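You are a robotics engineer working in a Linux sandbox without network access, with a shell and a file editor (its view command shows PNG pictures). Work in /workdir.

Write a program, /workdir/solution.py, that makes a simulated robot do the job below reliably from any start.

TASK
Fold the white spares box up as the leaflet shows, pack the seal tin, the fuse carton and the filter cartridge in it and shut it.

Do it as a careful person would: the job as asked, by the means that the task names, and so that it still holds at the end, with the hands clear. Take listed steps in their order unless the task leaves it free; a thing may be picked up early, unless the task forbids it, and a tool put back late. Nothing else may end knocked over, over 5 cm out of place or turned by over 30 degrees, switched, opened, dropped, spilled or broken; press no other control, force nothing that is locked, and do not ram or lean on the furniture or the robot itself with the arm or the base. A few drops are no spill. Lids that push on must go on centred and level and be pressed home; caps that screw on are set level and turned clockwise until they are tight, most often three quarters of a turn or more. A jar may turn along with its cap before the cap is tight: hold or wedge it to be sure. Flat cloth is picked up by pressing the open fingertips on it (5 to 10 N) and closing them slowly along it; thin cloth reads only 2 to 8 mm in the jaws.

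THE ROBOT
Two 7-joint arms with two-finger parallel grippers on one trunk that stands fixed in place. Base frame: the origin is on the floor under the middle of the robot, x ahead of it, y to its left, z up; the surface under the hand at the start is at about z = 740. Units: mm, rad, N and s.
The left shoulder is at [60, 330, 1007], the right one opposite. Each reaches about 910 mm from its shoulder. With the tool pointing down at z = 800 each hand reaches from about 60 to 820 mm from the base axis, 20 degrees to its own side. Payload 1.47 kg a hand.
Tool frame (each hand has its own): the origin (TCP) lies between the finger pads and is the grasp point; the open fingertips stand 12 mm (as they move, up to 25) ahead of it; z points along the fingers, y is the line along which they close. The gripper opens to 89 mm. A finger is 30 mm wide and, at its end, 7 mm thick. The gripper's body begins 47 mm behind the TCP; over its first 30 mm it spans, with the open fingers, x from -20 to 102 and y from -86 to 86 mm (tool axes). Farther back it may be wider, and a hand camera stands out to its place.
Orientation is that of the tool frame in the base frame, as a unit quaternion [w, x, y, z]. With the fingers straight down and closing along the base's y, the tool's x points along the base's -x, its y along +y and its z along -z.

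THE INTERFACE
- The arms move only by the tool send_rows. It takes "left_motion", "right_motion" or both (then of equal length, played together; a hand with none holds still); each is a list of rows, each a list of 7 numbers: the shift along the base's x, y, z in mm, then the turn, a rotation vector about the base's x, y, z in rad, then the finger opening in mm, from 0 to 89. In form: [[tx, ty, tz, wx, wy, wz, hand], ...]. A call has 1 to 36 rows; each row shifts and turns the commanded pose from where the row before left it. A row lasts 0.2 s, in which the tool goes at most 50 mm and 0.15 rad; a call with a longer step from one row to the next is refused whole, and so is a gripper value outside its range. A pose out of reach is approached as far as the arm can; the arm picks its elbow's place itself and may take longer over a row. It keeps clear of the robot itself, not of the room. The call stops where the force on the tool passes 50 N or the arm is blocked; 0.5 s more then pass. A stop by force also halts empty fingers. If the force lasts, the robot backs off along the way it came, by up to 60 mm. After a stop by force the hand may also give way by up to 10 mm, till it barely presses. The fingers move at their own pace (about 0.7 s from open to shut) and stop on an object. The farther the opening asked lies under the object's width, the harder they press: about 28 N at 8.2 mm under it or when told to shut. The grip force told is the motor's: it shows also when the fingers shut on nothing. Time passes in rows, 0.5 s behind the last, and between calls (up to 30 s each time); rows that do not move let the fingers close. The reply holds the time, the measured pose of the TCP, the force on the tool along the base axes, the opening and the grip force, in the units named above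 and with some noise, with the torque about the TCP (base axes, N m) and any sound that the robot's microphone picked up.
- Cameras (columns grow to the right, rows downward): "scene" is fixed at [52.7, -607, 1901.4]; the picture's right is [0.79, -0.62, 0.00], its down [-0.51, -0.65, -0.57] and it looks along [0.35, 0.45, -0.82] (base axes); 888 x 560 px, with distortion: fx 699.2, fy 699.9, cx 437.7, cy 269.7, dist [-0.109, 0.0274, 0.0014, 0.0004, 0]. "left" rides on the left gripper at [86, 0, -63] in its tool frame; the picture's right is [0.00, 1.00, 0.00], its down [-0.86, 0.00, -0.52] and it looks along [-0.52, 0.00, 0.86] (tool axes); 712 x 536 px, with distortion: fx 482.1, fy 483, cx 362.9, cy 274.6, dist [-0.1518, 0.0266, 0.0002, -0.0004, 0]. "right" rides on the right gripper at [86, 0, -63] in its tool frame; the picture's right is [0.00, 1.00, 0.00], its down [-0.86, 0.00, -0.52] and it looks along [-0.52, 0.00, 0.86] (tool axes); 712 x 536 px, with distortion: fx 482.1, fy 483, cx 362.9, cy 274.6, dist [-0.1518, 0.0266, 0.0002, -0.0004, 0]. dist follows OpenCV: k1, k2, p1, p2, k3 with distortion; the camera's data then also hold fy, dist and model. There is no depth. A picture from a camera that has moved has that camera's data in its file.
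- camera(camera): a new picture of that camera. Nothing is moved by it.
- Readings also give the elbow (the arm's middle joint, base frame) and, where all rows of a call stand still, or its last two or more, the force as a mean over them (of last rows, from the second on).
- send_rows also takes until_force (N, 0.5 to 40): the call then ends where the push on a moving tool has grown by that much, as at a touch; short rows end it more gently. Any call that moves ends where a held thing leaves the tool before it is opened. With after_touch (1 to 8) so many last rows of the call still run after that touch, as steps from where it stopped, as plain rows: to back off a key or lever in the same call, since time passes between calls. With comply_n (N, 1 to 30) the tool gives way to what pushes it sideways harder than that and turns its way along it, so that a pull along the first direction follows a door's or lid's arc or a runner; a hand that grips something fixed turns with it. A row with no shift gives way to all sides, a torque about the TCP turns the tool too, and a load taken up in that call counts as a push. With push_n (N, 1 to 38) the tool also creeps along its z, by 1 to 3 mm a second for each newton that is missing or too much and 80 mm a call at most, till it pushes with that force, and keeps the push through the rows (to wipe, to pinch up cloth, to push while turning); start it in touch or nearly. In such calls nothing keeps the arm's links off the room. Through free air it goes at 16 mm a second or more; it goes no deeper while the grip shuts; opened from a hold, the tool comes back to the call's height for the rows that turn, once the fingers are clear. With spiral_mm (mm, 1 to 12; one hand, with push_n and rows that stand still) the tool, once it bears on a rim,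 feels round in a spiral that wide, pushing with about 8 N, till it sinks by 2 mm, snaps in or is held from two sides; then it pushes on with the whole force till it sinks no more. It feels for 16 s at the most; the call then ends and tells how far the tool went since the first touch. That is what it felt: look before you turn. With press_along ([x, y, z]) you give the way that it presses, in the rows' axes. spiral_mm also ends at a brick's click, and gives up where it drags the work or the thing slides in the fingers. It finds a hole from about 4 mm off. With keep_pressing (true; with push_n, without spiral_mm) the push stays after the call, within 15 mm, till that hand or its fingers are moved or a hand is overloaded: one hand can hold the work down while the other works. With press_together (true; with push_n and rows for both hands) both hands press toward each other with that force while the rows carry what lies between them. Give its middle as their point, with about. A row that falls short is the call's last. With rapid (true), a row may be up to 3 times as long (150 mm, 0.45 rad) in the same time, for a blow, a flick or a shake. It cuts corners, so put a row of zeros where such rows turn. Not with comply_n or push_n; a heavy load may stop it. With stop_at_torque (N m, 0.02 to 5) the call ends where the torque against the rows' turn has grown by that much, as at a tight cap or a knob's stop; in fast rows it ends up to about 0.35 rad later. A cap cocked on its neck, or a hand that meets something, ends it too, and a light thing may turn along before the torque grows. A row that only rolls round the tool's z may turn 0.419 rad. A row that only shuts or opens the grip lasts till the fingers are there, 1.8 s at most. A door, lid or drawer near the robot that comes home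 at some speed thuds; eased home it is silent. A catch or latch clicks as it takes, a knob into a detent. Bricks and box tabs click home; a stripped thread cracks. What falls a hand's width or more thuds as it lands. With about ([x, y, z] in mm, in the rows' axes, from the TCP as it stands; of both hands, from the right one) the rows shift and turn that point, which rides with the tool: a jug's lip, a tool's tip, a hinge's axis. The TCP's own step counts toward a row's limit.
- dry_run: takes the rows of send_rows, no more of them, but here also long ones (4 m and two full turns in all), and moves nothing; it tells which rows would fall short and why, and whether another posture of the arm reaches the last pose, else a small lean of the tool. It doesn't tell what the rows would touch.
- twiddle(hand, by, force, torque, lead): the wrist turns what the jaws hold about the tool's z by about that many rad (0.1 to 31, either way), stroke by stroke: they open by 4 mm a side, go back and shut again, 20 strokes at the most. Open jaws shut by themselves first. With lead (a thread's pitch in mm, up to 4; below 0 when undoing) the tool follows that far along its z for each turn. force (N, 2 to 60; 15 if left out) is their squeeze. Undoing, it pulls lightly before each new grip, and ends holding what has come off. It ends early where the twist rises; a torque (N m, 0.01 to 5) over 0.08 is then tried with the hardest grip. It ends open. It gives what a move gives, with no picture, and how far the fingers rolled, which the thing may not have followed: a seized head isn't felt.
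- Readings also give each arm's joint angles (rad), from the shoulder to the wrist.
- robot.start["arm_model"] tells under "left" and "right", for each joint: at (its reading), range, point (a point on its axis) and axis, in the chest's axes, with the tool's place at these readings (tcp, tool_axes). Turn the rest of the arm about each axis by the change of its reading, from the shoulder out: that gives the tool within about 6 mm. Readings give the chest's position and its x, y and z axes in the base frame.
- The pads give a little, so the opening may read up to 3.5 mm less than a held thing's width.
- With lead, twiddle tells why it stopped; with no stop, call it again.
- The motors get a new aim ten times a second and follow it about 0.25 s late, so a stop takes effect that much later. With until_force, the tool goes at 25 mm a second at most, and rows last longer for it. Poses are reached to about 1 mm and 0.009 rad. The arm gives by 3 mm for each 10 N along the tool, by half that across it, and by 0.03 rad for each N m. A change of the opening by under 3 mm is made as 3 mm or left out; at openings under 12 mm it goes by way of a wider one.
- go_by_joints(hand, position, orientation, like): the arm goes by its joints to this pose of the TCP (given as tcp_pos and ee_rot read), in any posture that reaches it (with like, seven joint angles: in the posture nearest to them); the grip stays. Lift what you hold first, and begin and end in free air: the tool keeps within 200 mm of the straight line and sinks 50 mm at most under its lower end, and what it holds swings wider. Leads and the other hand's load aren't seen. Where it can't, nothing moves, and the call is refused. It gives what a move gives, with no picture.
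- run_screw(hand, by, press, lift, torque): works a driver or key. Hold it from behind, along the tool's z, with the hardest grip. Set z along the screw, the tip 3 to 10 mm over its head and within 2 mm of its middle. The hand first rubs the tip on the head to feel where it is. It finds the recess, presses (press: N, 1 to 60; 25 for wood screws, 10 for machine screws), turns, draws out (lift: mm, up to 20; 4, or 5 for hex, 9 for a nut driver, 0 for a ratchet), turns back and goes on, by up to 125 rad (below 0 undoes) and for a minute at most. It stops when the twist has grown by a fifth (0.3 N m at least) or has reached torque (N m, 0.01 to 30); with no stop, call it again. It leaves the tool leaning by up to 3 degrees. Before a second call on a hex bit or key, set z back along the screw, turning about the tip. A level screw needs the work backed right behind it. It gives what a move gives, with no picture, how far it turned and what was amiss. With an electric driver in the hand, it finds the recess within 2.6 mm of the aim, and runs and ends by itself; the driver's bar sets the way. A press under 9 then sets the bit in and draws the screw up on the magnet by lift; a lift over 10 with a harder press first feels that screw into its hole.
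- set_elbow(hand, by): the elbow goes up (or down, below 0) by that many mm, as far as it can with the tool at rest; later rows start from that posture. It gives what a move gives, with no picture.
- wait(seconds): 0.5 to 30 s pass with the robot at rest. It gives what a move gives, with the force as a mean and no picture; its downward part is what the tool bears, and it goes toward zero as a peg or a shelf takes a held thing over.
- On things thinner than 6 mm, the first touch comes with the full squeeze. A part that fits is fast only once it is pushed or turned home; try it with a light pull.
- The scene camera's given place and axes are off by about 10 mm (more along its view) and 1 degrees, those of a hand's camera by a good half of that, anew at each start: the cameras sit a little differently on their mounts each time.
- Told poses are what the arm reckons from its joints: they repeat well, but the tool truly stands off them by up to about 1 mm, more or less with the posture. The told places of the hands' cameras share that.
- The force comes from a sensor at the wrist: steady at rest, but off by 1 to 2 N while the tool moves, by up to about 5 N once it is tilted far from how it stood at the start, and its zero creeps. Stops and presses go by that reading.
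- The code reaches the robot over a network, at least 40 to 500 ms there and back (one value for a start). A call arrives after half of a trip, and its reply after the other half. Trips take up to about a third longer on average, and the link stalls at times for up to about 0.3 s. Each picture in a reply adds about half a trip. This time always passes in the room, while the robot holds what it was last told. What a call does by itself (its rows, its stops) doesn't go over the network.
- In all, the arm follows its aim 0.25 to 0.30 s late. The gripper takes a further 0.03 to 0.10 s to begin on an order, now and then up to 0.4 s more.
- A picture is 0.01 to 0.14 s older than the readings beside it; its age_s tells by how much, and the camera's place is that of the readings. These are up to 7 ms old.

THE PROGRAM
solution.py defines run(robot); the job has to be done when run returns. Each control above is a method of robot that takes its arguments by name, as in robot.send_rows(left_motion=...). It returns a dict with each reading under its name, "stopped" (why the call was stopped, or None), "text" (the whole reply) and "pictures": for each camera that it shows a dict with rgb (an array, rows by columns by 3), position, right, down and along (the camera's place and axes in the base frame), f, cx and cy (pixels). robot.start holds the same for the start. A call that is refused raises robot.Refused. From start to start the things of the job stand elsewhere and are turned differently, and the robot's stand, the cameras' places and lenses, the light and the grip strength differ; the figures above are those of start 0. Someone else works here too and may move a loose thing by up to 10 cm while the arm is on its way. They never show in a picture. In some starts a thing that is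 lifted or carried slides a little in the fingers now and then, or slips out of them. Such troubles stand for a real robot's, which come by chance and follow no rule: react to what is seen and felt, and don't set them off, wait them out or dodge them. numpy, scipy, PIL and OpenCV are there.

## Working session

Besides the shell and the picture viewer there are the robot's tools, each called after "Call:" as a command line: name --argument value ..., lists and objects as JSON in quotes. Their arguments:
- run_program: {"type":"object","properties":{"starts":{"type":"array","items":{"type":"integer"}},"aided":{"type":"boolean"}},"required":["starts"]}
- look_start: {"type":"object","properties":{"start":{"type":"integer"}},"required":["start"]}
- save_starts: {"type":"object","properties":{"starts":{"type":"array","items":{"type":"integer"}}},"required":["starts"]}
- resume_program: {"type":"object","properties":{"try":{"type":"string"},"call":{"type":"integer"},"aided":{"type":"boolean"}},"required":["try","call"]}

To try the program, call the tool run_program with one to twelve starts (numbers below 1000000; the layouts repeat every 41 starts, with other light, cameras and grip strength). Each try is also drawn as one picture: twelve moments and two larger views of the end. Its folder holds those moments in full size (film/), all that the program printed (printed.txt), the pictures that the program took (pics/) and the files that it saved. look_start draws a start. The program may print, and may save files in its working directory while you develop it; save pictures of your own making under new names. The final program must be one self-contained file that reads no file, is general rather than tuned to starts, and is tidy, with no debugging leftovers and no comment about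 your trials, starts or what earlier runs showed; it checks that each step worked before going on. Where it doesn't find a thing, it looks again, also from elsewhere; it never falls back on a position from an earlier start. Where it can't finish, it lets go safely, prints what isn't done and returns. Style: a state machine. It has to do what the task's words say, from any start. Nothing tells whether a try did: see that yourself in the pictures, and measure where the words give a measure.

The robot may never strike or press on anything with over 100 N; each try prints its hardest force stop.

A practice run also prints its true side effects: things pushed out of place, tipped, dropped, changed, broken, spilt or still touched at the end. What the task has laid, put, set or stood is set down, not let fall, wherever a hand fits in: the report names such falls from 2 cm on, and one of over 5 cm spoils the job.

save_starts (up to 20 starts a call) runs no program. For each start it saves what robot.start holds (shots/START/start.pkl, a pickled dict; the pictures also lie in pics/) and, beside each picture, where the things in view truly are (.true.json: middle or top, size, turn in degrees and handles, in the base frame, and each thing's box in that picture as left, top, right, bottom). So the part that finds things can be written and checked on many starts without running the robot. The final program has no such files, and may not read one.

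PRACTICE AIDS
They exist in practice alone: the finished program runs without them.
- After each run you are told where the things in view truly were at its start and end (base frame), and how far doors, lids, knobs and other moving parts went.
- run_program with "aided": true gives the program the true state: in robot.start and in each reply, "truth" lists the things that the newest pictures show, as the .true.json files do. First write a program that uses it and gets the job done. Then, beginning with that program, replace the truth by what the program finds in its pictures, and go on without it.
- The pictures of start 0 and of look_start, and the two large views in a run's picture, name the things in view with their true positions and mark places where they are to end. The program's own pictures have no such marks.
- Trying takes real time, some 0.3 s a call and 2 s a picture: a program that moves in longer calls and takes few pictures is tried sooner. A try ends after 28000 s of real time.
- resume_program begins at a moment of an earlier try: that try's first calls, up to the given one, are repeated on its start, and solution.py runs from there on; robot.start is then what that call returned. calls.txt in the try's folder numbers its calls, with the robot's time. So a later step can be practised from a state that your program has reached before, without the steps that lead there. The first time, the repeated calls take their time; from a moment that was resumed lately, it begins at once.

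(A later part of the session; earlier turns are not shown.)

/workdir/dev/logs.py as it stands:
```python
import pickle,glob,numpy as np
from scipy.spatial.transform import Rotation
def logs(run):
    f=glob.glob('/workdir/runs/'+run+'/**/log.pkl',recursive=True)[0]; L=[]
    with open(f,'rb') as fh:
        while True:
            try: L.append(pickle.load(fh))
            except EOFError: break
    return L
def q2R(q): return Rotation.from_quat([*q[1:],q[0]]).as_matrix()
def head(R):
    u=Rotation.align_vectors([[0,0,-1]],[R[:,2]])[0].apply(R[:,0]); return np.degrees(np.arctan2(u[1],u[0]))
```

```bash
cd /workdir; cat src/f_job.py
```

```text
# ---------------------------------------------------------------- the job

OTHER = {'left': 'right', 'right': 'left'}
PARKED = {hand: looking_down(430, 420 * OUTWARD[hand], 460, 0, 10) for hand in HANDS}
OVERVIEW = {'left': looking_down(540, 250, 500), 'right': looking_down(540, -170, 500)}
SURVEY = {'left': [looking_down(500, 280, 420, 80, 22), looking_down(520, 90, 420, -80)],
          'right': [looking_down(470, -120, 400, -80, 26), looking_down(500, 70, 420, 80)]}
SEARCH = [('right', -40, 80), ('right', -440, -80), ('right', -260, 80), ('left', 420, 80), ('left', 140, -80)]
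HAND_HIGH = np.vstack([patch(-50, 50, -86, 86, pitch=50), patch(50, 115, -20, 20, pitch=40)])
WALLS = np.vstack([patch(-57, -57, -78, 78, pitch=4), patch(62, 62, -78, 78, pitch=4),
                   patch(-57, 62, -78, -78, pitch=4), patch(-57, 62, 78, 78, pitch=4)])
Carried = namedtuple('Carried', 'hand name point heading hang')     # where from, and how far it hangs below the tips


class Job:
    """A state machine: each state is a method that names the next state."""

    # For each state: how often it may be entered, and where to go on after trouble in it.
    STATES = {
        'survey': (3, 'survey'),
        'inspect_tray': (40, 'inspect_tray'),
        'plan': (26, 'inspect_tray'),
        'make_room': (8, 'inspect_tray'),
        'drag': (14, 'inspect_tray'),
        'raise_sides': (4, 'inspect_tray'),
        'fold_ears': (3, 'inspect_tray'),
        'raise_front': (3, 'inspect_tray'),
        'roll_front': (4, 'inspect_tray'),
        'pack': (18, 'inspect_tray'),
        'lay_flat': (5, 'inspect_tray'),
        'inspect_lid': (12, 'inspect_lid'),
        'turn_tray': (4, 'inspect_lid'),
        'crease': (3, 'inspect_lid'),
        'raise_lid': (3, 'inspect_lid'),
        'close_lid': (3, 'inspect_shut'),
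        'catch_lid': (2, 'inspect_shut'),
        'tuck_lid': (5, 'inspect_shut'),
        'inspect_shut': (8, 'inspect_shut'),
    }

    def __init__(self, robot):
        self.robot, self.arms = robot, Arms(robot)
        self.lenses = {hand: Lens() for hand in HANDS}
        self.box = self.room = self.way = self.needed = self.todo = self.carried = self.flush = None
        self.spares, self.askew, self.visits = {}, {}, Counter()
        self.fallen = {}                # for spares that have slipped: the tries left at taking them out of the tray
        self.undone = ['folding the box', 'packing the spares', 'shutting the lid']

    def run(self, state='survey'):
        troubles = Counter()
        while state != 'done':
            self.visits[state] += 1
            limit, after_trouble = self.STATES[state]
            if self.visits[state] > limit or troubles[state] > 4:
                print('Giving up at %s.' % state)
                break
            try:
                state = getattr(self, state)()
            except (Trouble, self.robot.Refused) as trouble:
                print('Trouble in %s: %s' % (state, trouble))
                troubles[state] += 1
                self.back_off()
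                state = after_trouble
        self.back_off()
        print('Not done: %s.' % ', '.join(self.undone) if self.undone else 'The box is folded, packed and shut.')

    def finished(self, step):
        self.undone = [other for other in self.undone if other != step]

    def back_off(self):
        """Sets down what is carried, lets go of all else and takes the hands clear; one that holds down goes last."""
        arms = self.arms

        def let_go(hand):
            if hand in arms.strain:
                arms.release(hand)
            elif arms.width(hand) > arms.aim[hand].g + 2:
                arms.shift(hand, 0 * Z, min(89, arms.width(hand) + 20), rest=2)
            arms.shift(hand, Z * beyond(TABLE + 75, tip_of(arms.aim[hand])[2]), step=15)

        steps = [self.put_back, *(partial(let_go, hand) for hand in sorted(HANDS, key=arms.strain.__contains__)),
                 lambda: arms.travel(PARKED, over=200), *(partial(arms.settle, h, PARKED[h]) for h in HANDS)]
        for step in steps:
            for hand in HANDS:
                arms.sync(hand)
            with suppress(Trouble, self.robot.Refused):
                step()

    # ---- looking

    def view(self, hand):
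        return View(self.robot.camera(camera=hand)['pictures'][hand], self.lenses[hand])

    def look(self, goals, over=130):
        """Takes both hands to these poses, with the arms well set, and gives their views."""
        self.arms.travel(goals, over)
        for hand in HANDS:
            self.arms.settle(hand, goals[hand])
        return [self.view(hand) for hand in HANDS]

    def watching(self, hand, aside, eye=35, target=35):
        """A look at the box from this hand's side, or from as near to there as the arm reaches with ease."""
        wish = np.maximum(self.box.at(eye, 0, 450) + Y * aside * OUTWARD[hand], (380, -np.inf, 0))
        easy = vec(400, 200 * OUTWARD[hand], wish[2])
        poses = [looking(point, self.box.at(target, 0)) for point in np.linspace(wish, easy, 21)]
        return min(poses, key=lambda pose: beyond(stretch(hand, pose), 590))

    def locate(self, sure, maybe, aside, eye, target):
        """Finds the box by a part that is sure to show; gives both hands' views and which other parts show too."""
        for goals, half in (({h: self.watching(h, aside, eye, target) for h in HANDS}, 140), (OVERVIEW, 280)):
            views = self.look(goals)
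            box = fit_box(views, [sure], self.box, (14, 7, 3))
            if showing(views, sure, box) < 0.7:
                box = match_box(views, [sure], self.box.o, half, self.box.deg + np.arange(-48, 49, 3))
                box = fit_box(views, [sure], box, (14, 7, 3))
            if showing(views, sure, box) < 0.7:
                continue
            parts = [part for part in maybe if showing(views, part, box) > 0.6]
            expected, self.box = self.box, fit_box(views, [sure, *parts], box, (4, 3))
            if goals is OVERVIEW or np.linalg.norm(self.box.o - expected.o) > 40:
                raise Trouble('the box is not where it was left')
            return views, parts
        raise Trouble('the box is not to be seen')

    def confirm(self, parts, hands=HANDS):
        if any(shifted(self.view(hand), parts, self.box) for hand in hands):
            raise Trouble('the box has moved')

    def spot(self, name, views, middle=vec(520, 0, 0), half=560, floor=0):
        """Notes where a spare shows best in these views; tells whether it does. A fallen one may lie any way up."""
        spare, fallen = SPARES[name], name in self.fallen
        limit = 1.3 if spare.round else 2.2
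        looks = [spare, UPTURNED[name]] if fallen and name in UPTURNED else [spare]
        found = [(misfit, place) for view in views for look in looks for misfit, place in view.spares(look, middle, half, floor)
                 if misfit < limit + 3.5 * fallen and self.room.on_table(place)]
        if found:
            misfit, self.spares[name] = min(found, key=lambda item: item[0])
            self.askew[name] = misfit > limit
        return bool(found)

    def search(self, names):
        """Looks from one place after another until all these spares are found."""
        for hand, y, heading in SEARCH:
            if not names:
                return
            self.arms.travel({hand: looking_down(self.room.edge + 190, y, 410, heading, 27),
                              OTHER[hand]: PARKED[OTHER[hand]]}, over=250)
            views = [self.view(hand)]
            names = [name for name in SPARES if not self.spot(name, views) and name in names]
        if names:
            raise Trouble('not to be seen: ' + ', '.join(names))

    def revisit(self, name, hand, floor=0):
        """Checks a spare's place, and searches if it is gone. Under glare only a little of its colour shows."""
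        place, views = self.spares[name], []
        for camera in (hand, OTHER[hand]):
            views.append(self.view(camera))
            if self.spot(name, views[-1:], place.o, 130, floor):
                return True
        if coloured(views, SPARES[name], place.world(SPARES[name].body) + Z * 20) > 0.08:
            return True
        self.search([name])
        return False

    # ---- handling the spares

    def points_of(self, names):
        return np.vstack([self.spares[name].world(SPARES[name].body) for name in names])

    def grip_for(self, name):
        """The best hand and heading to take a spare with, and the room that the fingers have then."""
        spare, place = SPARES[name], self.spares[name]
        others = self.points_of([other for other in SPARES if other != name])
        if 'folding the box' not in self.undone:
            others = np.vstack([others, self.box.world(WALLS)])
        choices = []
        for hand in HANDS:
            for heading in range(-90, 91, 10) if spare.round else wrap(place.deg + vec(90, -90)):
                room = finger_room(name, place, heading, others)
                cost = beyond(10, room) ** 2 + (heading / 45) ** 2 + beyond(abs(heading), 130)
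                cost += 10 * self.room.crowding(place.o[None], Place(*place.o[:2], heading).world(HAND_HIGH))
                reach = stretch(hand, over_spare(place.o, heading, spare.width, 75))
                cost += beyond(reach, 620) ** 2 + 50 * ((place.o[1] - self.box.o[1] - 80) * OUTWARD[hand] < 0)
                choices.append((cost, hand, heading, room))
        return min(choices)[1:]

    def first_to_take(self, name):
        """This spare, or else the neighbour that leaves the fingers no room at it."""
        if self.grip_for(name)[2] > 2:
            return name
        others = [other for other in SPARES if other != name and not self.packed(other)]
        return min(others, key=lambda other: gap(self.points_of([name]), self.points_of([other])), default=name)

    def take(self, name):
        """Looks at a spare from close by and grips it. Tells whether it was still there."""
        arms, width, place = self.arms, SPARES[name].width, self.spares[name]
        hand, heading, _ = self.grip_for(name)
        arms.travel({hand: over_spare(place.o, heading, width, 75, width + 24),
                     OTHER[hand]: self.watching(OTHER[hand], 280)}, over=100)
        if not self.revisit(name, hand) or np.linalg.norm(self.spares[name].o - place.o) > 12:
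            return False
        heading += 0 if SPARES[name].round else wrap(2 * (self.spares[name].deg - place.deg)) / 2
        point = self.spares[name].o
        top, highest, slack = (57, 30, 9) if name in self.fallen else (27, 12, 4.5)
        arms.go(hand, *(over_spare(point, heading, width, z, width + 12) for z in (70, top)), step=20)
        hang = top - arms.lower(hand, top - 7, top - 10, force=3, step=4)
        if hang > highest:
            raise Trouble('the fingers came down on something')
        arms.shift(hand, 0 * Z, width - 9, rest=3)
        if not -4.5 < arms.width(hand) - width < slack:
            raise Trouble('the %s is not between the fingers' % name)
        self.carried = Carried(hand, name, point, heading, max(7, hang))
        return True

    def carry(self, *stations):
        """Takes the spare through these (point, heading, height of its underside)."""
        hand, name, _, _, hang = self.carried
        width = SPARES[name].width
        why, _ = self.arms.send({hand: [over_spare(point, heading, width, z + hang) for point, heading, z in stations]},
                                step=24, swing=0.12)
        if why:
            self.arms.shift(hand, 0 * Z, rest=1)
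        if self.arms.width(hand) < width - 6:
            self.carried, self.fallen[name] = None, 4
            self.spares[name] = Place(*self.arms.pose(hand).p[:2], self.spares[name].deg)
            raise Trouble('the %s slipped out of the fingers' % name)
        if why:
            raise Trouble('the arm was stopped ' + why)

    def set_down(self, point, heading):
        """Lowers the spare until it stands, and lets go."""
        arms, (hand, name, _, _, hang) = self.arms, self.carried
        width = SPARES[name].width
        self.carry((point, heading, 40))
        if arms.lower(hand, 38 + hang, 33, force=2.5, step=2.5) < 23:
            raise Trouble('the %s came down on something' % name)
        arms.shift(hand, 0 * Z, width + 7, rest=2)
        self.carried, self.spares[name] = None, Place(*point[:2], heading + 90)
        self.fallen.pop(name, None)
        arms.go(hand, over_spare(point, heading, width, 60, width + 7), over_spare(point, heading, width, 90, 89), step=20)

    def put_back(self):
        if self.carried:
            hand, _, point, heading, _ = self.carried
            self.carry((vec(*self.arms.aim[hand].p[:2], TABLE), heading, 64), (point, heading, 64))
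            self.set_down(point, heading)

    def packed(self, name):
        a, l, _ = self.box.local(self.points_of([name])).T
        return a.min() > -52 and a.max() < 60 and abs(l).max() < 72

    def spot_in_tray(self, name):
        """The spare's own place in the tray, or the nearest one that is still free, and the hand's heading there."""
        spare = SPARES[name]
        others = [other for other in SPARES if other != name]
        others = np.vstack([WALLS, self.box.local(self.points_of(others))])
        spots = np.vstack([[*spare.spot, 0], patch(-30, 38, -48, 48, pitch=4)])
        fingers = patch(-15, 15, -spare.width / 2 - 14, spare.width / 2 + 14, pitch=5)
        choices = []
        for deg in (0, -30, 30, -60, 60, 90):
            room = gap(spots[:, None] + np.vstack([spare.body @ turn(Z, 90).T, fingers]) @ turn(Z, deg).T, others)
            cost = np.linalg.norm(spots - spots[0], axis=1) + 30 * beyond(4, room) + abs(deg) / 3
            choices.append((cost.min(), deg, np.argmin(cost)))
        _, deg, best = min(choices)
        return self.box.world(spots[best]), wrap(2 * (self.box.deg + deg)) / 2

    # ---- the states

    def survey(self):
        """Finds the blank, the spares and the free table, and learns how the cameras sit."""
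        arms = self.arms
        arms.follow({hand: [Pose(vec(400, 260 * OUTWARD[hand], 1130), arms.aim[hand].R, 89)] for hand in HANDS})
        for hand in HANDS:
            arms.settle(hand, OVERVIEW[hand])
        views = [self.view(hand) for hand in HANDS]
        for hand in HANDS:
            for pose in SURVEY[hand]:
                arms.travel({hand: pose, OTHER[hand]: PARKED[OTHER[hand]]}, over=300)
                views.append(self.view(hand))
        box = match_box(views, FLAT, vec(540, 60, TABLE), 300, range(-180, 180, 4))
        self.box = fit_box(views, FLAT, box, (14, 7, 5, 4, 3), list(self.lenses.values()))
        if np.mean([showing(views, part, self.box) for part in FLAT]) < 0.6:
            raise Trouble('the blank is not to be seen')
        self.room = Room(views, self.box)
        self.search([name for name in SPARES if not self.spot(name, views)])
        self.room.measure(self.spares)
        return 'plan'

    def inspect_tray(self):
        """Looks how far the tray has come, which checks the last step and tells the next one."""
        views, parts = self.locate('lid', ('front', 'sides', 'rim'), 125, -70, 35)
        box, across = self.box, {-1: views[:1], 1: views[1:]}
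        for name, place in list(self.spares.items()):
            self.spot(name, views, place.o, 150)
        if bare(views, box.world(patch(-138, -130, -60, 60))) < 0.3:
            self.todo = [side for side in (-1, 1) if bare(views, box.world(patch(-40, 40, side * 104, side * 122))) < 0.8]
            if self.todo:
                return 'plan' if len(self.todo) == 2 else 'raise_sides'
            self.todo = [(side, end) for side in (1, -1) for end in (-1, 1)
                         if bare(across[side], box.world(patch(end * 96, end * 106, side * 85, side * 85, 30, 2))) < 0.6]
            return 'fold_ears' if self.todo else 'raise_front'
        rolled = 'rim' in parts and bare(views, box.world(patch(-110, -90, -60, 60))) > 0.8
        if not rolled or 'click' not in self.arms.heard:
            return 'roll_front'
        self.finished('folding the box')
        return 'pack'

    def plan(self):
        """Decides whether the blank can be folded where it lies, and what is in the way."""
        goal = self.room.place_to_fold(self.box, self.spares, 12 + beyond(self.visits['drag'], 4) ** 2)
        self.way = [] if goal is self.box else self.room.way(self.box, goal, BLANK, self.spares)
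        self.needed = np.vstack([goal.world(FOLD_LOW), *(place.world(BLANK) for place in self.way)])
        self.todo = [name for name, hit in zip(self.spares, in_way(self.needed[:, :2], self.spares)) if hit]
        if self.todo:
            return 'make_room'
        self.todo = [-1, 1]
        return 'drag' if self.way else 'raise_sides'

    def make_room(self):
        name = self.first_to_take(self.todo[0])
        if self.take(name):
            hand, _, point, heading, _ = self.carried
            aside = self.room.spot_aside(hand, name, self.spares, self.needed)
            self.carry((point, heading, 40), (aside, heading, 40))
            self.set_down(aside, heading)
        return 'inspect_tray'

    def drag(self):
        """Slides the blank along its way, as far as the wrists can turn with it."""
        way = list(takewhile(lambda place: abs(place.deg - self.way[0].deg) < 62, self.way))
        way = way[:1] + way[:0:-3][::-1]
        middle = Place(*np.mean([numbers(way[0]), numbers(way[-1])], axis=0))
        self.arms.travel({hand: on_blank(hand, way[0], middle, 25) for hand in HANDS}, over=130)
        self.confirm(FLAT)
        slide_blank(self.arms, way)
        self.box = Place(*way[-1].o[:2], wrap(way[-1].deg))
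        return 'inspect_tray'

    def raise_sides(self):
        for side in self.todo:
            hand, holder = HAND_AT[side], HAND_AT[-side]
            self.arms.travel({hand: side_wall(self.box, side).above(), holder: over_base(self.box, side)})
            self.confirm(('front', 'lid'))
            hold(self.arms, holder, 26)
            stand_up(self.arms, hand, side_wall(self.box, side), 156)
        return 'inspect_tray'

    def fold_ears(self):
        arms, box = self.arms, self.box
        for side, ears in groupby(self.todo, key=lambda ear: ear[0]):
            hand, holder, ends = HAND_AT[side], HAND_AT[-side], [end for _, end in ears]
            arms.travel({hand: over_ear(box, side, ends[0]), holder: over_base(box, side)})
            self.confirm(('front', 'lid'))
            hold(arms, holder, 26)
            for end in ends:
                arms.travel({hand: over_ear(box, side, end)}, over=75)
                fold_ear(arms, box, side, end)
            straighten(arms, box, side)
        return 'inspect_tray'

    def raise_front(self):
        self.arms.reach_round({'right': inner_wall(self.box).above(), 'left': behind_front(self.box)})
        self.confirm(('lid',))
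        hold(self.arms, 'left', 28)
        crease_front(self.arms, self.box)
        return 'inspect_tray'

    def roll_front(self):
        arms, box = self.arms, self.box
        arms.reach_round({'right': before_front(box), 'left': on_back_ears(box, 80, 89)})
        self.confirm(('lid',), ['left'])
        hold_sides(arms, box)
        roll_inner_wall(arms, box)
        press_tabs(arms, box)
        return 'inspect_tray'

    def pack(self):
        """Puts the next spare in its place. One that fell into the tray stays there only if it cannot be taken."""
        loose = [name for name, tries in self.fallen.items() if tries > 0 and self.grip_for(name)[2] > 2]
        loose += [name for name in SPARES if not self.packed(name)]
        if not loose:
            self.finished('packing the spares')
            return 'turn_tray'
        name = self.todo = self.first_to_take(loose[0])
        if name in self.fallen:
            self.fallen[name] -= 1
            if self.askew.get(name):
                return 'lay_flat'
        if self.take(name):
            hand, _, point, heading, _ = self.carried
            (spot, turned), way = self.spot_in_tray(name), self.box.o - point
            before = point + unit(way) * beyond(np.linalg.norm(way), 150)
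            self.carry((point, heading, 40), (before, heading, 40), (before, heading, 64), (spot, turned, 64))
            self.confirm(('lid',), [OTHER[hand]])
            self.set_down(spot, turned)
            self.revisit(name, hand, CARD)
        return 'pack'

    def lay_flat(self):
        """Takes a spare that has fallen askew to a free place, and lets go of it aslant, so that it settles flat."""
        arms, name = self.arms, self.todo
        if self.take(name):
            hand, _, point, heading, _ = self.carried
            aside = self.room.spot_aside(hand, name, self.spares, self.box.world(FOLD_LOW))
            self.carry((point, heading, 64), (aside, heading, 64), (aside, heading, 40))
            held = arms.aim[hand]
            arms.go(hand, tip_at(tip_of(held), held.R @ turn(Y, 36), held.g))
            arms.lower(hand, 65, 20, force=2.5, step=2.5)
            self.carried, self.spares[name], self.askew[name] = None, Place(*aside[:2], heading + 90), False
            arms.shift(hand, 0 * Z, SPARES[name].width + 20, rest=3)
            arms.shift(hand, Z * 70, step=15)
        return 'inspect_tray'

    def inspect_lid(self):
        """Looks how far the lid has come, which checks the last step and tells the next one."""
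        views, parts = self.locate('rim', ('lid',), 150, 85, 85)
        box = self.box
        if 'lid' in parts and self.room.place_to_shut(box) is not box:
            return 'turn_tray'
        self.todo = [side for side in (1, -1) if bare(views, box.world(patch(175, 205, side * 100, side * 112))) < 0.8]
        self.todo += [0] * int(bare(views, box.world(patch(272, 275, -45, 45))) < 0.5)
        return 'crease' if self.todo else 'raise_lid'

    def turn_tray(self):
        """Takes the tray by its front wall and swings it round, so that both hands reach its lid."""
        arms = self.arms
        way = self.room.way(self.box, self.room.place_to_shut(self.box), TRAY, {})
        arms.travel({'right': on_front_wall(self.box, 70, 32), 'left': self.watching('left', 280)}, over=100)
        self.confirm(('lid',), ['left'])
        pinch_front(arms, self.box)
        arms.go('right', *(on_front_wall(place, 31, 0) for place in way[:0:-3][::-1]), step=12, swing=0.07)
        unpinch(arms)
        self.box = way[-1]
        return 'inspect_lid'

    def crease(self):
        """Folds the wings (sides 1 and -1) and the tuck (0) while the lid still lies flat."""
        arms, box = self.arms, self.box
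        flaps = [wing(box, side) if side else tuck(box) for side in self.todo]
        arms.travel({'left': flaps[0].above(), 'right': over_lid(box)})
        hold(arms, 'right', 34)
        for side, flap in zip(self.todo, flaps):
            if flap is not flaps[0]:
                arms.travel({'left': flap.above()})
            if side:
                stand_up(arms, 'left', flap, 172)
            else:
                crease_tuck(arms, box)
        return 'inspect_lid'

    def raise_lid(self):
        arms, box = self.arms, self.box
        arms.travel({'right': on_front_wall(box, 70, 32, l=-55), 'left': on_wing(box, 0, 30, 55)}, over=100)
        pinch_front(arms, box, -55)
        swing_lid(arms, box)
        unpinch(arms)
        return 'close_lid'

    def close_lid(self):
        bring_lid_over(self.arms, self.box)
        return 'tuck_lid'

    def catch_lid(self):
        """Gets back to a lid that has stayed part of the way down."""
        astride = astride_lid(self.box, 147)
        self.arms.travel({'left': moved(astride, -astride.R[:, 2] * 50), 'right': thumb(self.box, -112, 78, 25)}, over=190)
        self.arms.go('left', astride, step=8)
        return 'tuck_lid'

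    def tuck_lid(self):
        tuck_in(self.arms, self.box)
        self.flush = press_lid(self.arms, self.box)
        return 'inspect_shut'

    def inspect_shut(self):
        """A shut lid hides the spares from above, and does not hide the table before the box from behind."""
        views, _ = self.locate('rim', (), 130, -60, 0)
        box = self.box
        inside = box.world(patch(-55, 60, -70, 70, 23, 4))
        if any(coloured(views, SPARES[name], inside) > 0.025 for name in ('fuse carton', 'filter cartridge')):
            return 'close_lid'
        self.arms.travel({'left': looking(box.at(230, 0, 280), box.at(-30, 0, RIM))}, over=200)
        if not self.flush or bare([self.view('left')], box.world(patch(-77, -75, -60, 60, 54, 5))) < 0.5:
            return 'catch_lid'
        self.finished('shutting the lid')
        return 'done'


def run(robot):
    Job(robot).run()
```

```bash
cd /workdir; cat src/c_room.py
```

```text
# ---------------------------------------------------------------- room on the table

# What the box and the fingers take up at the table's level, and what the hands take up above it.
BLANK = outline(FLAT, 14)[0]
TRAY = np.vstack([outline(['lid'], 14)[0], outline(['rim'], 14)[0]])
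LID_ROOM = [patch(120, 225, -120, 120), patch(225, 280, -72, 72)]
FOLD_LOW = np.vstack([patch(-195, -120, -80, 80), patch(-135, 135, -142, 142), patch(-25, 25, -160, 160), *LID_ROOM])
FOLD_HIGH = patch(-200, 220, -240, 240, pitch=25)
SHUT_LOW = np.vstack([patch(-90, 120, -90, 90), patch(165, 215, -148, 148), patch(280, 305, -25, 25), *LID_ROOM])
SHUT_HIGH = np.vstack([patch(-250, 300, -190, 190, pitch=25), patch(300, 400, -110, 110, pitch=25)])
PIVOT = vec(52, 0, 0)                   # the middle of the blank


def spread(points, places):
    """Where the points of a thing lie for each (x, y, deg) of an array of places."""
    x, y, deg = np.moveaxis(np.asarray(places, float)[..., None], -2, 0)
    a, l = points[:, 0], points[:, 1]
    return np.stack([x + a * cos(deg) - l * sin(deg), y + a * sin(deg) + l * cos(deg)], axis=-1)


def numbers(place):
    return vec(*place.o[:2], place.deg)


def gap(points, others):
    """The least distance, seen from above, between two sets of points."""
    return cKDTree(others[:, :2]).query(points[..., :2])[0].min(axis=-1)


def in_way(points, spares, margin=8):
    """For each spare, whether it lies among the points."""
    return np.array([np.linalg.norm(points - place.o[:2], axis=-1).min(axis=-1)
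                     < np.linalg.norm(SPARES[name].body, axis=1).max() + margin for name, place in spares.items()])


class Room:
    """A map of the table top, which tells how far it is to the things that have to be left alone."""

    PITCH = 4

    def __init__(self, views, box):
        self.level = grid(vec(560, 0, TABLE), 720, self.PITCH)
        self.open = np.any([wooden(view.colours(self.level)) for view in views], axis=0)
        self.edge = self.level[np.argmax(self.open.sum(axis=1) * self.PITCH > 250), 0, 0]
        half = [vec(a, l, 0) for part in FLAT for a, l in HALF_OUTLINE[part][1]]
        corners = self.cells(box.world(np.vstack([half, half[::-1] * vec(1, -1, 1)])))
        blank = cv2.fillPoly(np.zeros(self.open.shape, np.uint8), [corners[:, ::-1].astype(np.int32)], 1)
        self.open |= cv2.dilate(blank, np.ones((3, 3), np.uint8)) > 0
        self.to_any = self.to_tall = None

    def cells(self, points):
        return np.rint((points[..., :2] - self.level[0, 0, :2]) / self.PITCH).astype(int).clip(0, len(self.level) - 1)

    def read(self, chart, points):
        cells = self.cells(points)
        return chart[cells[..., 0], cells[..., 1]]

    def on_table(self, place):
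        return np.mean(self.read(self.open, place.world(circle(45)))) > 0.4

    def measure(self, spares):
        """Sorts what else stands on the table: small things are taken to be low, all others to be tall."""
        ahead = self.level[..., 0]
        free = self.open | ((ahead > 185) & (ahead < self.edge + 12))
        for place in spares.values():
            free |= np.linalg.norm(self.level - place.o, axis=-1) < 42
        _, labels, stats, _ = cv2.connectedComponentsWithStats((~free).astype(np.uint8))
        area = stats[labels, cv2.CC_STAT_AREA] * self.PITCH ** 2 * ~free
        self.to_any, self.to_tall = (
            self.PITCH * (distance_transform_edt(area <= least) - distance_transform_edt(area > least))
            for least in (500, 3500))

    def crowding(self, low, high=None, margin=14):
        """A cost that grows as low points come near anything, and high points near tall things."""
        cost = beyond(margin, self.read(self.to_any, low).min(axis=-1)) ** 2
        return cost if high is None else cost + beyond(0, self.read(self.to_tall, high).min(axis=-1)) ** 2 / 25

    def _choose(self, box, ideal, inset, low, high, poses, spares, slack, shunned=(0, 0)):
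        """The best place near `ideal` for a piece of work; the present one, if it is not much worse."""
        places = np.array([numbers(box), *((x, y, ideal[2]) for x in self.edge + np.arange(90, 260, 10)
                                           for y in range(-200, 300, 10))])
        taken, depth = spread(low, places), places[:, 0] - self.edge
        cost = self.crowding(taken, spread(high, places)) + 6 * in_way(taken, spares).sum(axis=0)
        cost += np.sum((wrap(places - ideal)[:, 2:] / 3) ** 2, axis=1)
        cost += np.sum(((places - ideal)[:, :2] / (25, 60)) ** 2, axis=1)
        cost += beyond(inset, depth) ** 2 / 4 + 30 * ((depth > shunned[0]) & (depth < shunned[1]))
        for hand, pose in poses(Place(0, 0, ideal[2])):
            reach = stretch(hand, moved(pose, places * (1, 1, 0)))
            cost += beyond(reach, 600) ** 2 / 40 + beyond(190, reach) ** 2 / 4
        return box if cost[0] < cost.min() + slack else Place(*places[np.argmin(cost)])

    def place_to_fold(self, box, spares, slack):
        """The blank's front edge is kept from lying just at the table's edge, where a finger would hook on that."""
        ideal = vec(max(self.edge + 200, 440), np.clip(box.o[1], 40, 120), 0)
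        return self._choose(box, ideal, 145, FOLD_LOW, FOLD_HIGH, fold_poses, spares, slack, (156, 186))

    def place_to_shut(self, box):
        """Nearer than 455 mm, the left arm comes too close to the trunk."""
        return self._choose(box, vec(465, 20, 90), max(150, 455 - self.edge), SHUT_LOW, SHUT_HIGH, shut_poses, {}, 6)

    def way(self, start, goal, shape, spares):
        """Places that lead a shape to the goal: straight there, or by way of a spot where it turns."""
        first, last = (vec(*place.world(PIVOT)[:2], place.deg) for place in (start, goal))
        last[2] = first[2] + wrap(last[2] - first[2])
        ends = [last] if abs(last[2] - first[2]) < 120 else [last, last - Z * 360 * np.sign(last[2] - first[2])]
        spots = patch(self.edge + 100, self.edge + 280, last[1] - 180, last[1] + 120, pitch=20)[:, :2]
        corners = np.array([np.linspace(first, last, 4)] + [[first, (*spot, first[2]), (*spot, end[2]), end]
                                                            for end in ends for spot in spots])
        legs = [np.linspace(corners[:, i], corners[:, i + 1], count + 1, axis=1)[:, 1:]
                for i, count in enumerate((10, 30, 10))]
        ways = np.concatenate([corners[:, :1], *legs], axis=1)
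        length = np.linalg.norm(np.diff(ways, axis=1) * (1, 1, 2), axis=-1).sum(axis=1)
        ways[..., :2] = spread(-PIVOT[None], ways)[..., 0, :]
        taken = spread(shape, ways)
        cost = (self.crowding(taken) + beyond(self.edge + 85, ways[..., 0]) ** 2).mean(axis=1) * 5 + length / 25
        cost += 6 * in_way(taken.reshape(len(ways), -1, 2), spares).sum(axis=0)
        return [Place(*place) for place in ways[np.argmin(cost)]]

    def spot_aside(self, hand, name, spares, needed):
        """The nearest place for a spare where it is out of the way and easy to take again."""
        spots = patch(self.edge + 50, self.edge + 380, -600, 600, pitch=10)[:, None, :2]
        others = np.array([place.o for other, place in spares.items() if other != name])
        cost = self.crowding(spots, margin=90) + beyond(60, gap(spots, needed)) ** 2 + beyond(95, gap(spots, others)) ** 2
        cost += beyond(np.linalg.norm(spots[:, 0] - SHOULDER[hand][:2], axis=1), 620) ** 2
        cost += np.linalg.norm(spots[:, 0] - spares[name].o[:2], axis=1) / 10
        return vec(*spots[np.argmin(cost), 0], TABLE)
```

```bash
cd /workdir; cat src/b_see.py | head -120; cat tmp/x.py; cat dev/res.py; cat dev/log.py
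```

```text
# ---------------------------------------------------------------- the box and the spares

CARD, RIM = 3.0, 51.5                   # thickness of the card, height of the walls

# One half of the box's outline, part by part: its height, and its corners as (a, l).
HALF_OUTLINE = {
    'front': (CARD, [(-171.5, 0), (-171.5, 26), (-174.5, 28), (-174.5, 60), (-171.5, 62), (-171.5, 75), (-124.5, 78)]),
    'sides': (CARD, [(-121.6, 84), (-121.6, 119), (-103, 129), (-65, 129), (-63, 131), (63, 131), (65, 129),
                     (101.5, 129), (120.4, 119), (120.4, 84)]),
    'lid': (CARD, [(124, 84), (132, 94.5), (143, 103.7), (155, 111.2), (169, 118.5), (214.5, 118.5), (230.7, 77),
                   (235, 75), (240, 71), (279.6, 59.7), (279.6, 0)]),
    'rim': (RIM, [(-68.5, 0), (-68.5, 76), (-63, 79.5), (55, 79.5)]),
}
FLAT = ('front', 'sides', 'lid')


def outline(parts, pitch=5):
    """Points along the outline of these parts, and the outward normals there."""
    points, normals = [], []
    for height, corners in map(HALF_OUTLINE.get, parts):
        corners = [vec(a, l, height) for a, l in corners]
        for p, q in zip(corners, corners[1:]):
            length, way = np.linalg.norm(q - p), unit(q - p)
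            for s in np.arange(4, length - 3.9, pitch):
                for mirror in (vec(1, 1, 1), vec(1, -1, 1)):
                    points.append((p + way * s) * mirror)
                    normals.append(np.cross(Z, way) * mirror)
    return np.array(points), np.array(normals)


def patch(a0, a1, l0, l1, z=0, pitch=15):
    """Points that cover a level rectangle, its border included."""
    a, l = (np.linspace(u, v, int(np.ceil(abs(v - u) / pitch)) + 1) for u, v in ((a0, a1), (l0, l1)))
    return np.array([(u, v, z) for u in a for v in l])


def circle(radius, z=0, count=36):
    return np.array([(radius * cos(t), radius * sin(t), z) for t in np.arange(count) * 360 / count])


def disc(radius):
    return np.vstack([circle(radius), circle(radius * 0.7, count=24), circle(radius * 0.4, count=12)])


# width: across the grip; body: points of its footprint; face: the corners of its coloured part;
# colour: a test of (log red/green, log blue/green); spot: its place in the box.
Spare = namedtuple('Spare', 'width round body face colour spot')
SPARES = {
    'seal tin': Spare(50, True, disc(25), circle(22.5, 20), lambda r, b: (b - r > 0.3) & (b > 0), (-14, 33)),
    'fuse carton': Spare(56, False, patch(-28, 28, -18, 18, pitch=5),
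                         np.vstack([patch(-28, 28, -18, 18, z, 60) for z in (0, 20)]),
                         lambda r, b: (b < -0.45) & (abs(r - 0.1) < 0.17), (34, 0)),
    'filter cartridge': Spare(44, True, disc(22), circle(22, 20), lambda r, b: (r < -0.25) & (b < -0.05), (-14, -36)),
}
UPTURNED = {'seal tin': SPARES['seal tin']._replace(face=np.vstack([circle(25), circle(25, 20)]),
                                                    colour=lambda r, b: (abs(r) < 0.06) & (b > -0.07))}


# ---------------------------------------------------------------- seeing

WOOD = vec(0.085, 0, -0.185)            # tint of the table top
CAMERA, CAMERA_TILT = vec(86, 0, -63), 31


def tint(rgb):
    """Log of each colour against the green, which light and shade leave alone."""
    level = np.log(rgb + 20)
    return level - level[..., 1:2]


def warmth(rgb):
    """About 0 on the white card and 1 on the wood."""
    t = tint(rgb)
    return (t[..., 0] - t[..., 2]) / (WOOD[0] - WOOD[2])


def wooden(rgb):
    return (abs(warmth(rgb) - 1.1) < 0.55) & (abs(tint(rgb)[..., 0] - WOOD[0]) < 0.08) & (rgb[..., 1] > 55)


def looking(eye, target, heading=0):
    """The pose that has the hand's camera at `eye`, looking at `target`."""
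    R = axes(target - eye, turn(Z, heading) @ X) @ turn(Y, CAMERA_TILT)
    return Pose(eye - R @ CAMERA, R, 89)


def looking_down(x, y, height, heading=0, tilt=0):
    """The same, for a camera over (x, y) that looks down and by `tilt` back under its hand."""
    eye = vec(x, y, TABLE + height)
    return looking(eye, eye + leaning(turn(Z, heading) @ X, tilt), heading)


def grid(middle, half, pitch):
    """A square of level points; rows run along x and columns along y."""
    steps = np.arange(-half, half + 1e-6, pitch)
    return middle + X * steps[:, None, None] + Y * steps[None, :, None]


class Lens:
    """What has been learnt about a hand's camera: how it sits on its mount, and its colour cast."""

    def __init__(self):
        self.fix, self.gain = np.zeros(6), None


class View:
    """A picture of a hand's camera. The first one of a lens has to show mostly table."""

    def __init__(self, picture, lens):
        self.lens = lens
        self.focal, self.centre = vec(picture['f'], picture['fy']), vec(picture['cx'], picture['cy'])
        self.dist = vec(*picture['dist'])
        self.told = vec(*picture['position']), axes(picture['along'], vec(*picture['right']))
        rgb = np.asarray(picture['rgb'], np.float32)
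        if lens.gain is None:
            upper = cv2.blur(rgb, (5, 5))[:len(rgb) * 2 // 3].reshape(-1, 3)
            warm = warmth(upper)
            low, high = np.percentile(warm, [60, 85])
def P(tag,*names):
    names=names or ('front wall','wall top','inner wall')
    a=JOB.arms; b=JOB.box
    s=' '.join('%s=%.1f'%(''.join(w[0] for w in n.split()).upper(),TRUTH['white spares box '+n]['now']) for n in names if 'white spares box '+n in TRUTH)
    t=TRUTH['white spares box']
    for h in HANDS: s+=' |%s %s f=%s w%.1f'%(h[0],','.join('%.1f'%v for v in b.local(tip_of(a.pose(h)))),','.join('%.0f'%v for v in a.force(h)@b.R),a.width(h))
    print('#%d'%_calls[0],tag,s,'box %.1f,%.1f,%.1f'%(*b.local(vec(*t['centre']))[:2],wrap(t['yaw']+90-b.deg)),'tilt',t['tilt'],a.read.get('heard','')); a.read.pop('heard',0)
def foot():
    F,W,I=(TRUTH['white spares box '+p]['now'] for p in('front wall','wall top','inner wall'))
    return 'foot %.2f %.2f'%(-66.5-51.5*cos(F)+7*sin(F+W-90)+52*sin(270-F-W-I),1.5+51.5*sin(F)+7*cos(F+W-90)-52*cos(270-F-W-I))
def only(f):
    def go(self,state=None):
        try: f(self,self.arms,self.box)
        except Trouble as e: _print('TROUBLE',e)
    Job.run=go
def trace(arms,*names,extra=lambda:''):
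    note=arms.note
    def n2(r):
        r=note(r); P(traceback.extract_stack()[-4].name[:9]+extra(),*names); return r
    arms.note=n2
LID=('back wall','lid','lid flap','left lid wing','right lid wing')
# dev/res.py RUN CALL STATE [python lines run on job] : builds a solution.py that resumes RUN after CALL in STATE
import sys,base64,zlib,os,subprocess
exec(open('/workdir/dev/rv.py').read())
run,n,st=sys.argv[1],int(sys.argv[2]),sys.argv[3]
S=state(run,n); f='/workdir/runs/%s/room.pkl'%run
if os.path.exists(f): R=pickle.load(open(f,'rb'))
else:
    s0=state(run,13); r=Room(views(run,*[c[0] for c in cams(run) if c[0]<=13]),Place(*s0['box'])); R=(np.packbits(r.open),r.edge,s0['spares'])
def plain(x):
    if isinstance(x,dict): return {k:plain(v) for k,v in x.items()}
    if isinstance(x,(list,tuple)): return [plain(v) for v in x]
    if isinstance(x,np.ndarray): return x.tolist()
    if isinstance(x,np.generic): return x.item()
    return x
blob=base64.b64encode(zlib.compress(bytes(R[0]))).decode()
open('/workdir/tmp/resume.py','w').write('''
import base64,zlib
def run(robot):
    global JOB
    job=JOB=Job(spy(robot)); S=%r; R=%r
    for h,(fix,gain) in S['lens'].items(): job.lenses[h].fix,job.lenses[h].gain=vec(*fix),vec(*gain)
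    job.box=Place(*S['box']); job.spares={n:Place(*p) for n,p in S['spares'].items()}; job.undone=S['undone']
    job.arms.heard=S.get('heard','click' if 'folding the box' not in job.undone else '')
    r=job.room=Room.__new__(Room); r.level=grid(vec(560,0,TABLE),720,4); r.edge=R[0]
    r.open=np.unpackbits(np.frombuffer(zlib.decompress(base64.b64decode(%r)),np.uint8))[:361*361].reshape(361,361)>0
    r.measure({n:Place(*p) for n,p in R[1].items()})
    with open('room.pkl','wb') as fh: pickle.dump((np.packbits(r.open),r.edge,R[1]),fh)
    %s
    job.run(%r)
'''%(plain(S),plain(R[1:]),blob,'; '.join(sys.argv[4:]) or 'pass',st))
subprocess.run(['/workdir/dev/mk.sh','tmp/resume.py',*os.environ.get('X','').split()])
# dev/log.py RUN a b : the calls a..b of a run
import sys; sys.path.insert(0,'/workdir/dev')
from logs import *
def wrap(d): return (d+180)%360-180
def ang(T):
    s=['%s=%.0f'%(''.join(w[0] for w in n.split()[3:]).upper() if len(n.split())>4 else n.split()[3],t['now']) for n,t in sorted(T.items()) if 'now' in t and abs(t['now'])>=1 and n.startswith('white')]
    b=T.get('white spares box')
    if b: s+=['@%.0f,%.0f,%.0f'%(*b['centre'][:2],wrap(b['yaw']+90))]+(['TILT%s'%b['tilt']] if b['tilt'] else [])
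    s+=['%s@%.0f,%.0f,%.0f'%(n.split()[1][:4],*t['centre'][:2],t['centre'][2]-740) for n,t in T.items() if n in('seal tin','fuse carton','filter cartridge')]
    return s
if __name__=='__main__':
  T={}; prev=[]; a,b=int(sys.argv[2]),int(sys.argv[3])
  for n,name,kw,r in logs(sys.argv[1]):
    for t in r.get('truth',[]): T[t['name']]=t
    now=ang(T)
    if a<=n<=b and name!='camera':
        bx=r['box']; R=Rotation.from_euler('z',bx[2] if bx is not None else 0,degrees=True).as_matrix(); o=np.array([*bx[:2],740]) if bx is not None else 0
        s='%d t%.0f %s'%(n,r['time_s'],'.'.join(r['stack'][-2:]))
        for h in('left','right'):
            if h+'_motion' in kw or kw.get('hand')==h:
                w=r[h+'_width']; tip=r[h+'_tcp_pos']+q2R(r[h+'_ee_rot'])[:,2]*np.interp(w,[0,10,30,50,70,89],[24.6,25,24.9,22.8,19,12.1])
                s+=' |%s %s f=%s w%.1f'%(h[0],','.join('%.0f'%v for v in (tip-o)@R),','.join('%.0f'%v for v in np.array(r[h+'_wrist_force'])@R),w)
        print(s,'STOP' if r.get('stopped') else '',r.get('heard',''),'|',' '.join(w for w in now if w not in prev))
    if name!='camera' or not a<=n<=b: prev=now
```

```bash
cd /workdir; ls; ls runs 2>/dev/null | tail -30; cat dev/flaps.py; cat dev/sum.sh; cat src/dbg.py
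```

```text
__pycache__
dev
old
pics
runs
shots
solution.py
src
start0
tmp
064_start1
065_start1
066_start9
067_start5
068_start2
069_start2
070_start12
070_start13
070_start16
070_start20
070_start22
070_start3
071_start22
072_start13
073_start0
073_start1
073_start12
073_start20
073_start3
073_start9
074_start1
075_start1
076_start10
076_start11
076_start12
076_start14
076_start15
076_start6
076_start7
076_start8
# dev/flaps.py RUN... : pad heights and forces in lift_flap / crease_front
import sys; sys.path.insert(0,'/workdir/dev')
from logs import *
import glob
for pat in sys.argv[1:]:
  for d in sorted(glob.glob('/workdir/runs/%s*'%pat)):
    run=d.split('/')[-1]; print('==',run); line=''; T={}
    for n,name,kw,r in logs(run):
        st=r['stack']
        for t in r.get('truth',[]): T[t['name']]=t
        if name!='send_rows' or not ('lift_flap' in st or (len(st)>1 and 'crease_front' in st and 'fold_over' not in st)):
            if line: print(line); line=''
            continue
        h='left' if 'left_motion' in kw else 'right'
        Q=q2R(r[h+'_ee_rot']); w=r[h+'_width']; mid=r[h+'_tcp_pos']+Q[:,2]*np.interp(w,[0,10,30,50,70,89],[24.6,25,24.9,22.8,19,12.1])
        if not line:
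            out=-Q[:,2]*(1,1,0); out/=np.linalg.norm(out); f0=np.array(r[h+'_wrist_force']); p0=None
            line='%d %s %s %4.0f:'%(n,h[0],st[0][:8],np.degrees(np.arctan2(out[1],out[0])))
        pad=mid+Q[:,1]*np.sign(Q[:,1]@out)*w/2
        if p0 is None: p0=pad
        f=np.array(r[h+'_wrist_force'])-f0
        line+=' %s[%.1f z%.1f f%.0f,%.0f]'%(st[-1][0],(pad-p0)@out,pad[2]-740,f@out,f[2])
#!/bin/bash
# dev/sum.sh RUNNUMBER [maxlines]
for d in /workdir/runs/$1_*; do echo "== $(basename $d)"; grep -v '^plan' $d/dbg.txt | cut -c1-${3:-170} | head -${2:-40}; done


# ---- development aids
import pickle, sys, traceback
_print=print
def print(*a):
    with open('dbg.txt','a') as fh: _print(*a,file=fh)
    if str(a[0]).startswith(('Not done','The box is')): _print(*a)
_calls=[0]; _prev=[]; TRUTH={}
def spy(robot):
    class S:
        start=robot.start; Refused=robot.Refused
        def __getattr__(s,n):
            f=getattr(robot,n)
            def g(**kw):
                r=f(**kw); _calls[0]+=1
                st=[fr.name for fr in traceback.extract_stack()[:-1] if fr.filename.endswith('solution.py') and fr.name not in('run','send','follow','go','w','<lambda>','<listcomp>','note')]
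                d={k:v for k,v in r.items() if k not in('pictures','text')}; d['stack']=st; d['box']=numbers(JOB.box) if JOB.box else None
                with open('log.pkl','ab') as fh: pickle.dump((_calls[0],n,kw,d),fh)
                for t in r.get('truth',[]): TRUTH[t['name']]=t
                if r.get('heard'): print('   heard #%d'%_calls[0],r['heard'],st[-2:])
                why=r.get('stopped')
                if why and 'as much as was asked' not in why and 'left the tool' not in why: print('   STOP #%d'%_calls[0],why[:90],st[-3:])
                return r
            return g
    return S()
def ang(T):
    s=['%s=%.0f'%(''.join(w[0] for w in n.split()[3:]).upper() if len(n.split())>4 else n.split()[3],t['now']) for n,t in sorted(T.items()) if 'now' in t and abs(t['now'])>=1 and n.startswith('white')]
    b=T.get('white spares box')
    if b: s+=['@%.0f,%.0f,%.0f'%(*b['centre'][:2],wrap(b['yaw']+90))]+(['TILT%s'%b['tilt']] if b['tilt'] else [])
    return s
def _wrap(name):
    f=getattr(Job,name)
    def w(self):
        try: nxt=f(self)
        except Trouble: nxt='!'; raise
        finally:
            a=ang(TRUTH); e=''
            b=TRUTH.get('white spares box')
            if b and self.box and name.startswith(('inspect','survey')): e='err %.0f,%.0f,%.1f'%(*(self.box.o[:2]-b['centre'][:2]),wrap(self.box.deg-b['yaw']-90))
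            print('%s #%d t%.0f %s'%(name,_calls[0],self.arms.read['time_s'],e),' '.join(x for x in a if x not in _prev)); _prev[:]=a
            with open('state_%03d.pkl'%_calls[0],'wb') as fh: pickle.dump(dict(lens={h:(l.fix,l.gain) for h,l in self.lenses.items()},box=self.box and numbers(self.box),spares={n:numbers(p) for n,p in self.spares.items()},undone=self.undone,fallen=self.fallen,heard=self.arms.heard),fh)
            if name=='survey' and self.room:
                with open('room.pkl','wb') as fh: pickle.dump((np.packbits(self.room.open),self.room.edge,{n:numbers(p) for n,p in self.spares.items()}),fh)
        return nxt
    setattr(Job,name,w)
for _n in Job.STATES: _wrap(_n)
def run(robot):
    global JOB
    JOB=Job(spy(robot)); JOB.run()
```

```bash
cd /workdir; cat runs/076_start15/dbg.txt | cut -c1-170 | tail -32; python dev/log.py 076_start15 241 290 | cut -c1-170
```

```text
inspect_tray #31 t65 err 1,1,0.3 
plan #31 t65  
raise_sides #62 t132  LBE=-9 LFE=-9 LS=78 RBE=-11 RFE=-11 RS=78 @445,57,-3
inspect_tray #69 t143 err 1,1,0.2 @444,57,-3
fold_ears #102 t222  LBE=82 LFE=82 LS=79 RBE=81 RFE=82 RS=79 @445,56,-3
inspect_tray #109 t236 err 1,1,0.2 RFE=81 @444,57,-3
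raise_front #133 t288  FW=42 IW=13 LS=77 RFE=82 RS=77 WT=34 @446,56,-3
inspect_tray #139 t297 err 1,1,0.2 @444,58,-3
   heard #158 click, click ['press_tabs', 'shift']
roll_front #160 t350  FW=90 IW=95 LFE=90 LS=90 RFE=90 RS=89 WT=84
inspect_tray #165 t361 err 2,1,0.2 
pack #179 t387  
pack #193 t412  
pack #205 t437  
pack #205 t437  
turn_tray #212 t456  IW=96 @467,-50,90
inspect_lid #217 t461 err 1,3,-0.3 
turn_tray #224 t477  RBE=80 WT=83 @465,-50,90
inspect_lid #229 t483 err 1,3,-0.1 
turn_tray #236 t499  IW=97 WT=82 @466,-50,90
inspect_lid #241 t504 err 1,3,-0.2 
crease #255 t534  LLW=116 @467,-50,89
Trouble in crease: the left hand cannot reach there
inspect_lid #267 t554 err 1,3,0.3 LLW=60 LS=89 @466,-50,89
crease #280 t579  LLW=63 @467,-50,89
Trouble in crease: the finger found no edge to bear on
inspect_lid #292 t600 err 2,3,0.3 LLW=60 @466,-50,89
crease #305 t625  LLW=65 @467,-50,89
Trouble in crease: the finger found no edge to bear on
inspect_lid #317 t646 err 1,3,0.4 LLW=60
Giving up at crease.
Not done: shutting the lid.
242 t510 crease.travel |l 191,105,27 f=0,-0,0 w45.2 |r 135,1,24 f=-0,0,-1 w55.5   | 
243 t511 hold.shift |r 134,0,11 f=-0,0,-1 w55.5   | 
244 t513 hold.press |r 135,-1,9 f=-9,8,32 w60.0   | tin@432,-61,13 cart@465,-11,13
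245 t515 hold.press |r 135,0,9 f=0,3,30 w58.8   | 
246 t516 hold.press |r 135,0,9 f=-2,3,33 w59.5   | 
247 t518 stand_up.lift_flap |l 191,108,6 f=0,-0,0 w45.2   | 
248 t520 lift_flap.lower |l 191,107,3 f=-0,-0,0 w45.2 STOP  | 
249 t522 stand_up.lift_flap |l 191,96,2 f=1,9,11 w47.2   | 
250 t523 bear_on.shift |l 191,96,2 f=1,9,9 w47.2   | 
251 t524 bear_on.shift |l 191,96,2 f=1,9,9 w47.2   | 
252 t526 bear_on.shift |l 191,96,2 f=1,9,6 w47.2   | 
253 t528 lift_flap.roll_up |l 192,85,32 f=3,14,6 w48.0   | LLW=35 @467,-50,89 cart@466,-11,13
254 t531 stand_up.fold_over |l 191,103,8 f=-0,-0,0 w45.2   | LLW=13
255 t534 stand_up.fold_over |l 192,53,35 f=-0,3,-0 w14.8   | LLW=116 cart@501,-66,13
256 t536 let_go.shift |l 192,52,76 f=0,-0,-0 w44.8   | LLW=60 LS=89 tin@433,-61,13
257 t538 let_go.release |r 135,1,15 f=-0,0,-1 w55.5 STOP  | @466,-50,89 tin@432,-61,13 cart@465,-12,13 cart@500,-66,13
258 t539 let_go.release |r 141,-7,37 f=-0,0,-1 w55.5   | 
259 t541 let_go.shift |r 140,-7,75 f=-0,0,-1 w55.5   | 
260 t546 back_off.travel |l 467,91,359 f=-0,-1,-0 w88.8 |r -373,88,360 f=0,0,-1 w88.8   | 
261 t547 back_off.settle |l 467,91,359 f=-0,-0,-0 w88.8   | 
262 t548 back_off.settle |r -373,88,359 f=0,-0,-0 w88.8   | 
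263 t551 look.travel |l 200,36,347 f=0,-0,0 w88.8 |r -31,35,346 f=-0,0,-1 w88.8   | 
264 t552 look.settle |l 201,36,347 f=-0,-1,0 w88.8   | 
265 t554 look.settle |r -31,35,347 f=-0,0,-0 w88.8   | 
268 t559 crease.travel |l 191,106,27 f=0,-0,0 w45.5 |r 136,0,25 f=-0,0,-0 w56.0   | 
269 t560 hold.shift |r 135,-0,12 f=-0,0,-0 w56.0   | 
270 t562 hold.press |r 136,-2,9 f=-9,8,31 w60.5   | cart@466,-11,13
271 t564 hold.press |r 136,-0,9 f=-0,3,31 w59.5   | 
272 t565 hold.press |r 136,-0,9 f=-1,3,33 w60.0   | 
273 t567 stand_up.lift_flap |l 191,106,8 f=1,-0,2 w45.5   | LLW=48 @467,-50,89
274 t568 lift_flap.lower |l 190,106,7 f=0,-2,0 w45.5 STOP  | LLW=43
275 t570 lift_flap.lower |l 191,105,6 f=0,-2,-0 w45.5 STOP  | LLW=41
276 t573 stand_up.lift_flap |l 191,90,4 f=-0,0,0 w45.5   | LLW=46
277 t574 bear_on.shift |l 191,85,4 f=0,0,0 w45.5   | 
278 t576 bear_on.shift |l 192,80,5 f=-0,0,1 w45.5   | LLW=48
279 t578 bear_on.shift |l 191,76,4 f=-0,0,0 w45.5   | LLW=56
280 t579 bear_on.shift |l 191,71,4 f=-1,0,0 w45.5   | LLW=63 cart@501,-66,13
281 t582 let_go.shift |l 191,70,74 f=-0,-0,0 w45.2   | LLW=60
282 t583 let_go.release |r 135,0,14 f=-0,0,-1 w56.0 STOP  | @466,-50,89 cart@466,-12,13 cart@500,-66,13
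283 t585 let_go.release |r 141,-6,38 f=-0,0,-1 w56.0   | 
284 t586 let_go.shift |r 142,-6,75 f=-0,0,-1 w56.0   | 
285 t592 back_off.travel |l 466,96,359 f=-0,-0,-0 w86.5 |r -375,86,359 f=0,0,-0 w88.8   | 
286 t593 back_off.settle |l 465,96,358 f=1,-0,0 w86.5   | 
287 t594 back_off.settle |r -374,86,359 f=0,0,-0 w88.8   | 
288 t598 look.travel |l 200,36,346 f=0,-0,0 w86.5 |r -31,34,347 f=-0,1,-1 w88.8   | 
289 t599 look.settle |l 200,36,346 f=0,-1,1 w86.5   | 
290 t600 look.settle |r -31,34,347 f=-0,0,-1 w88.8   | 
```

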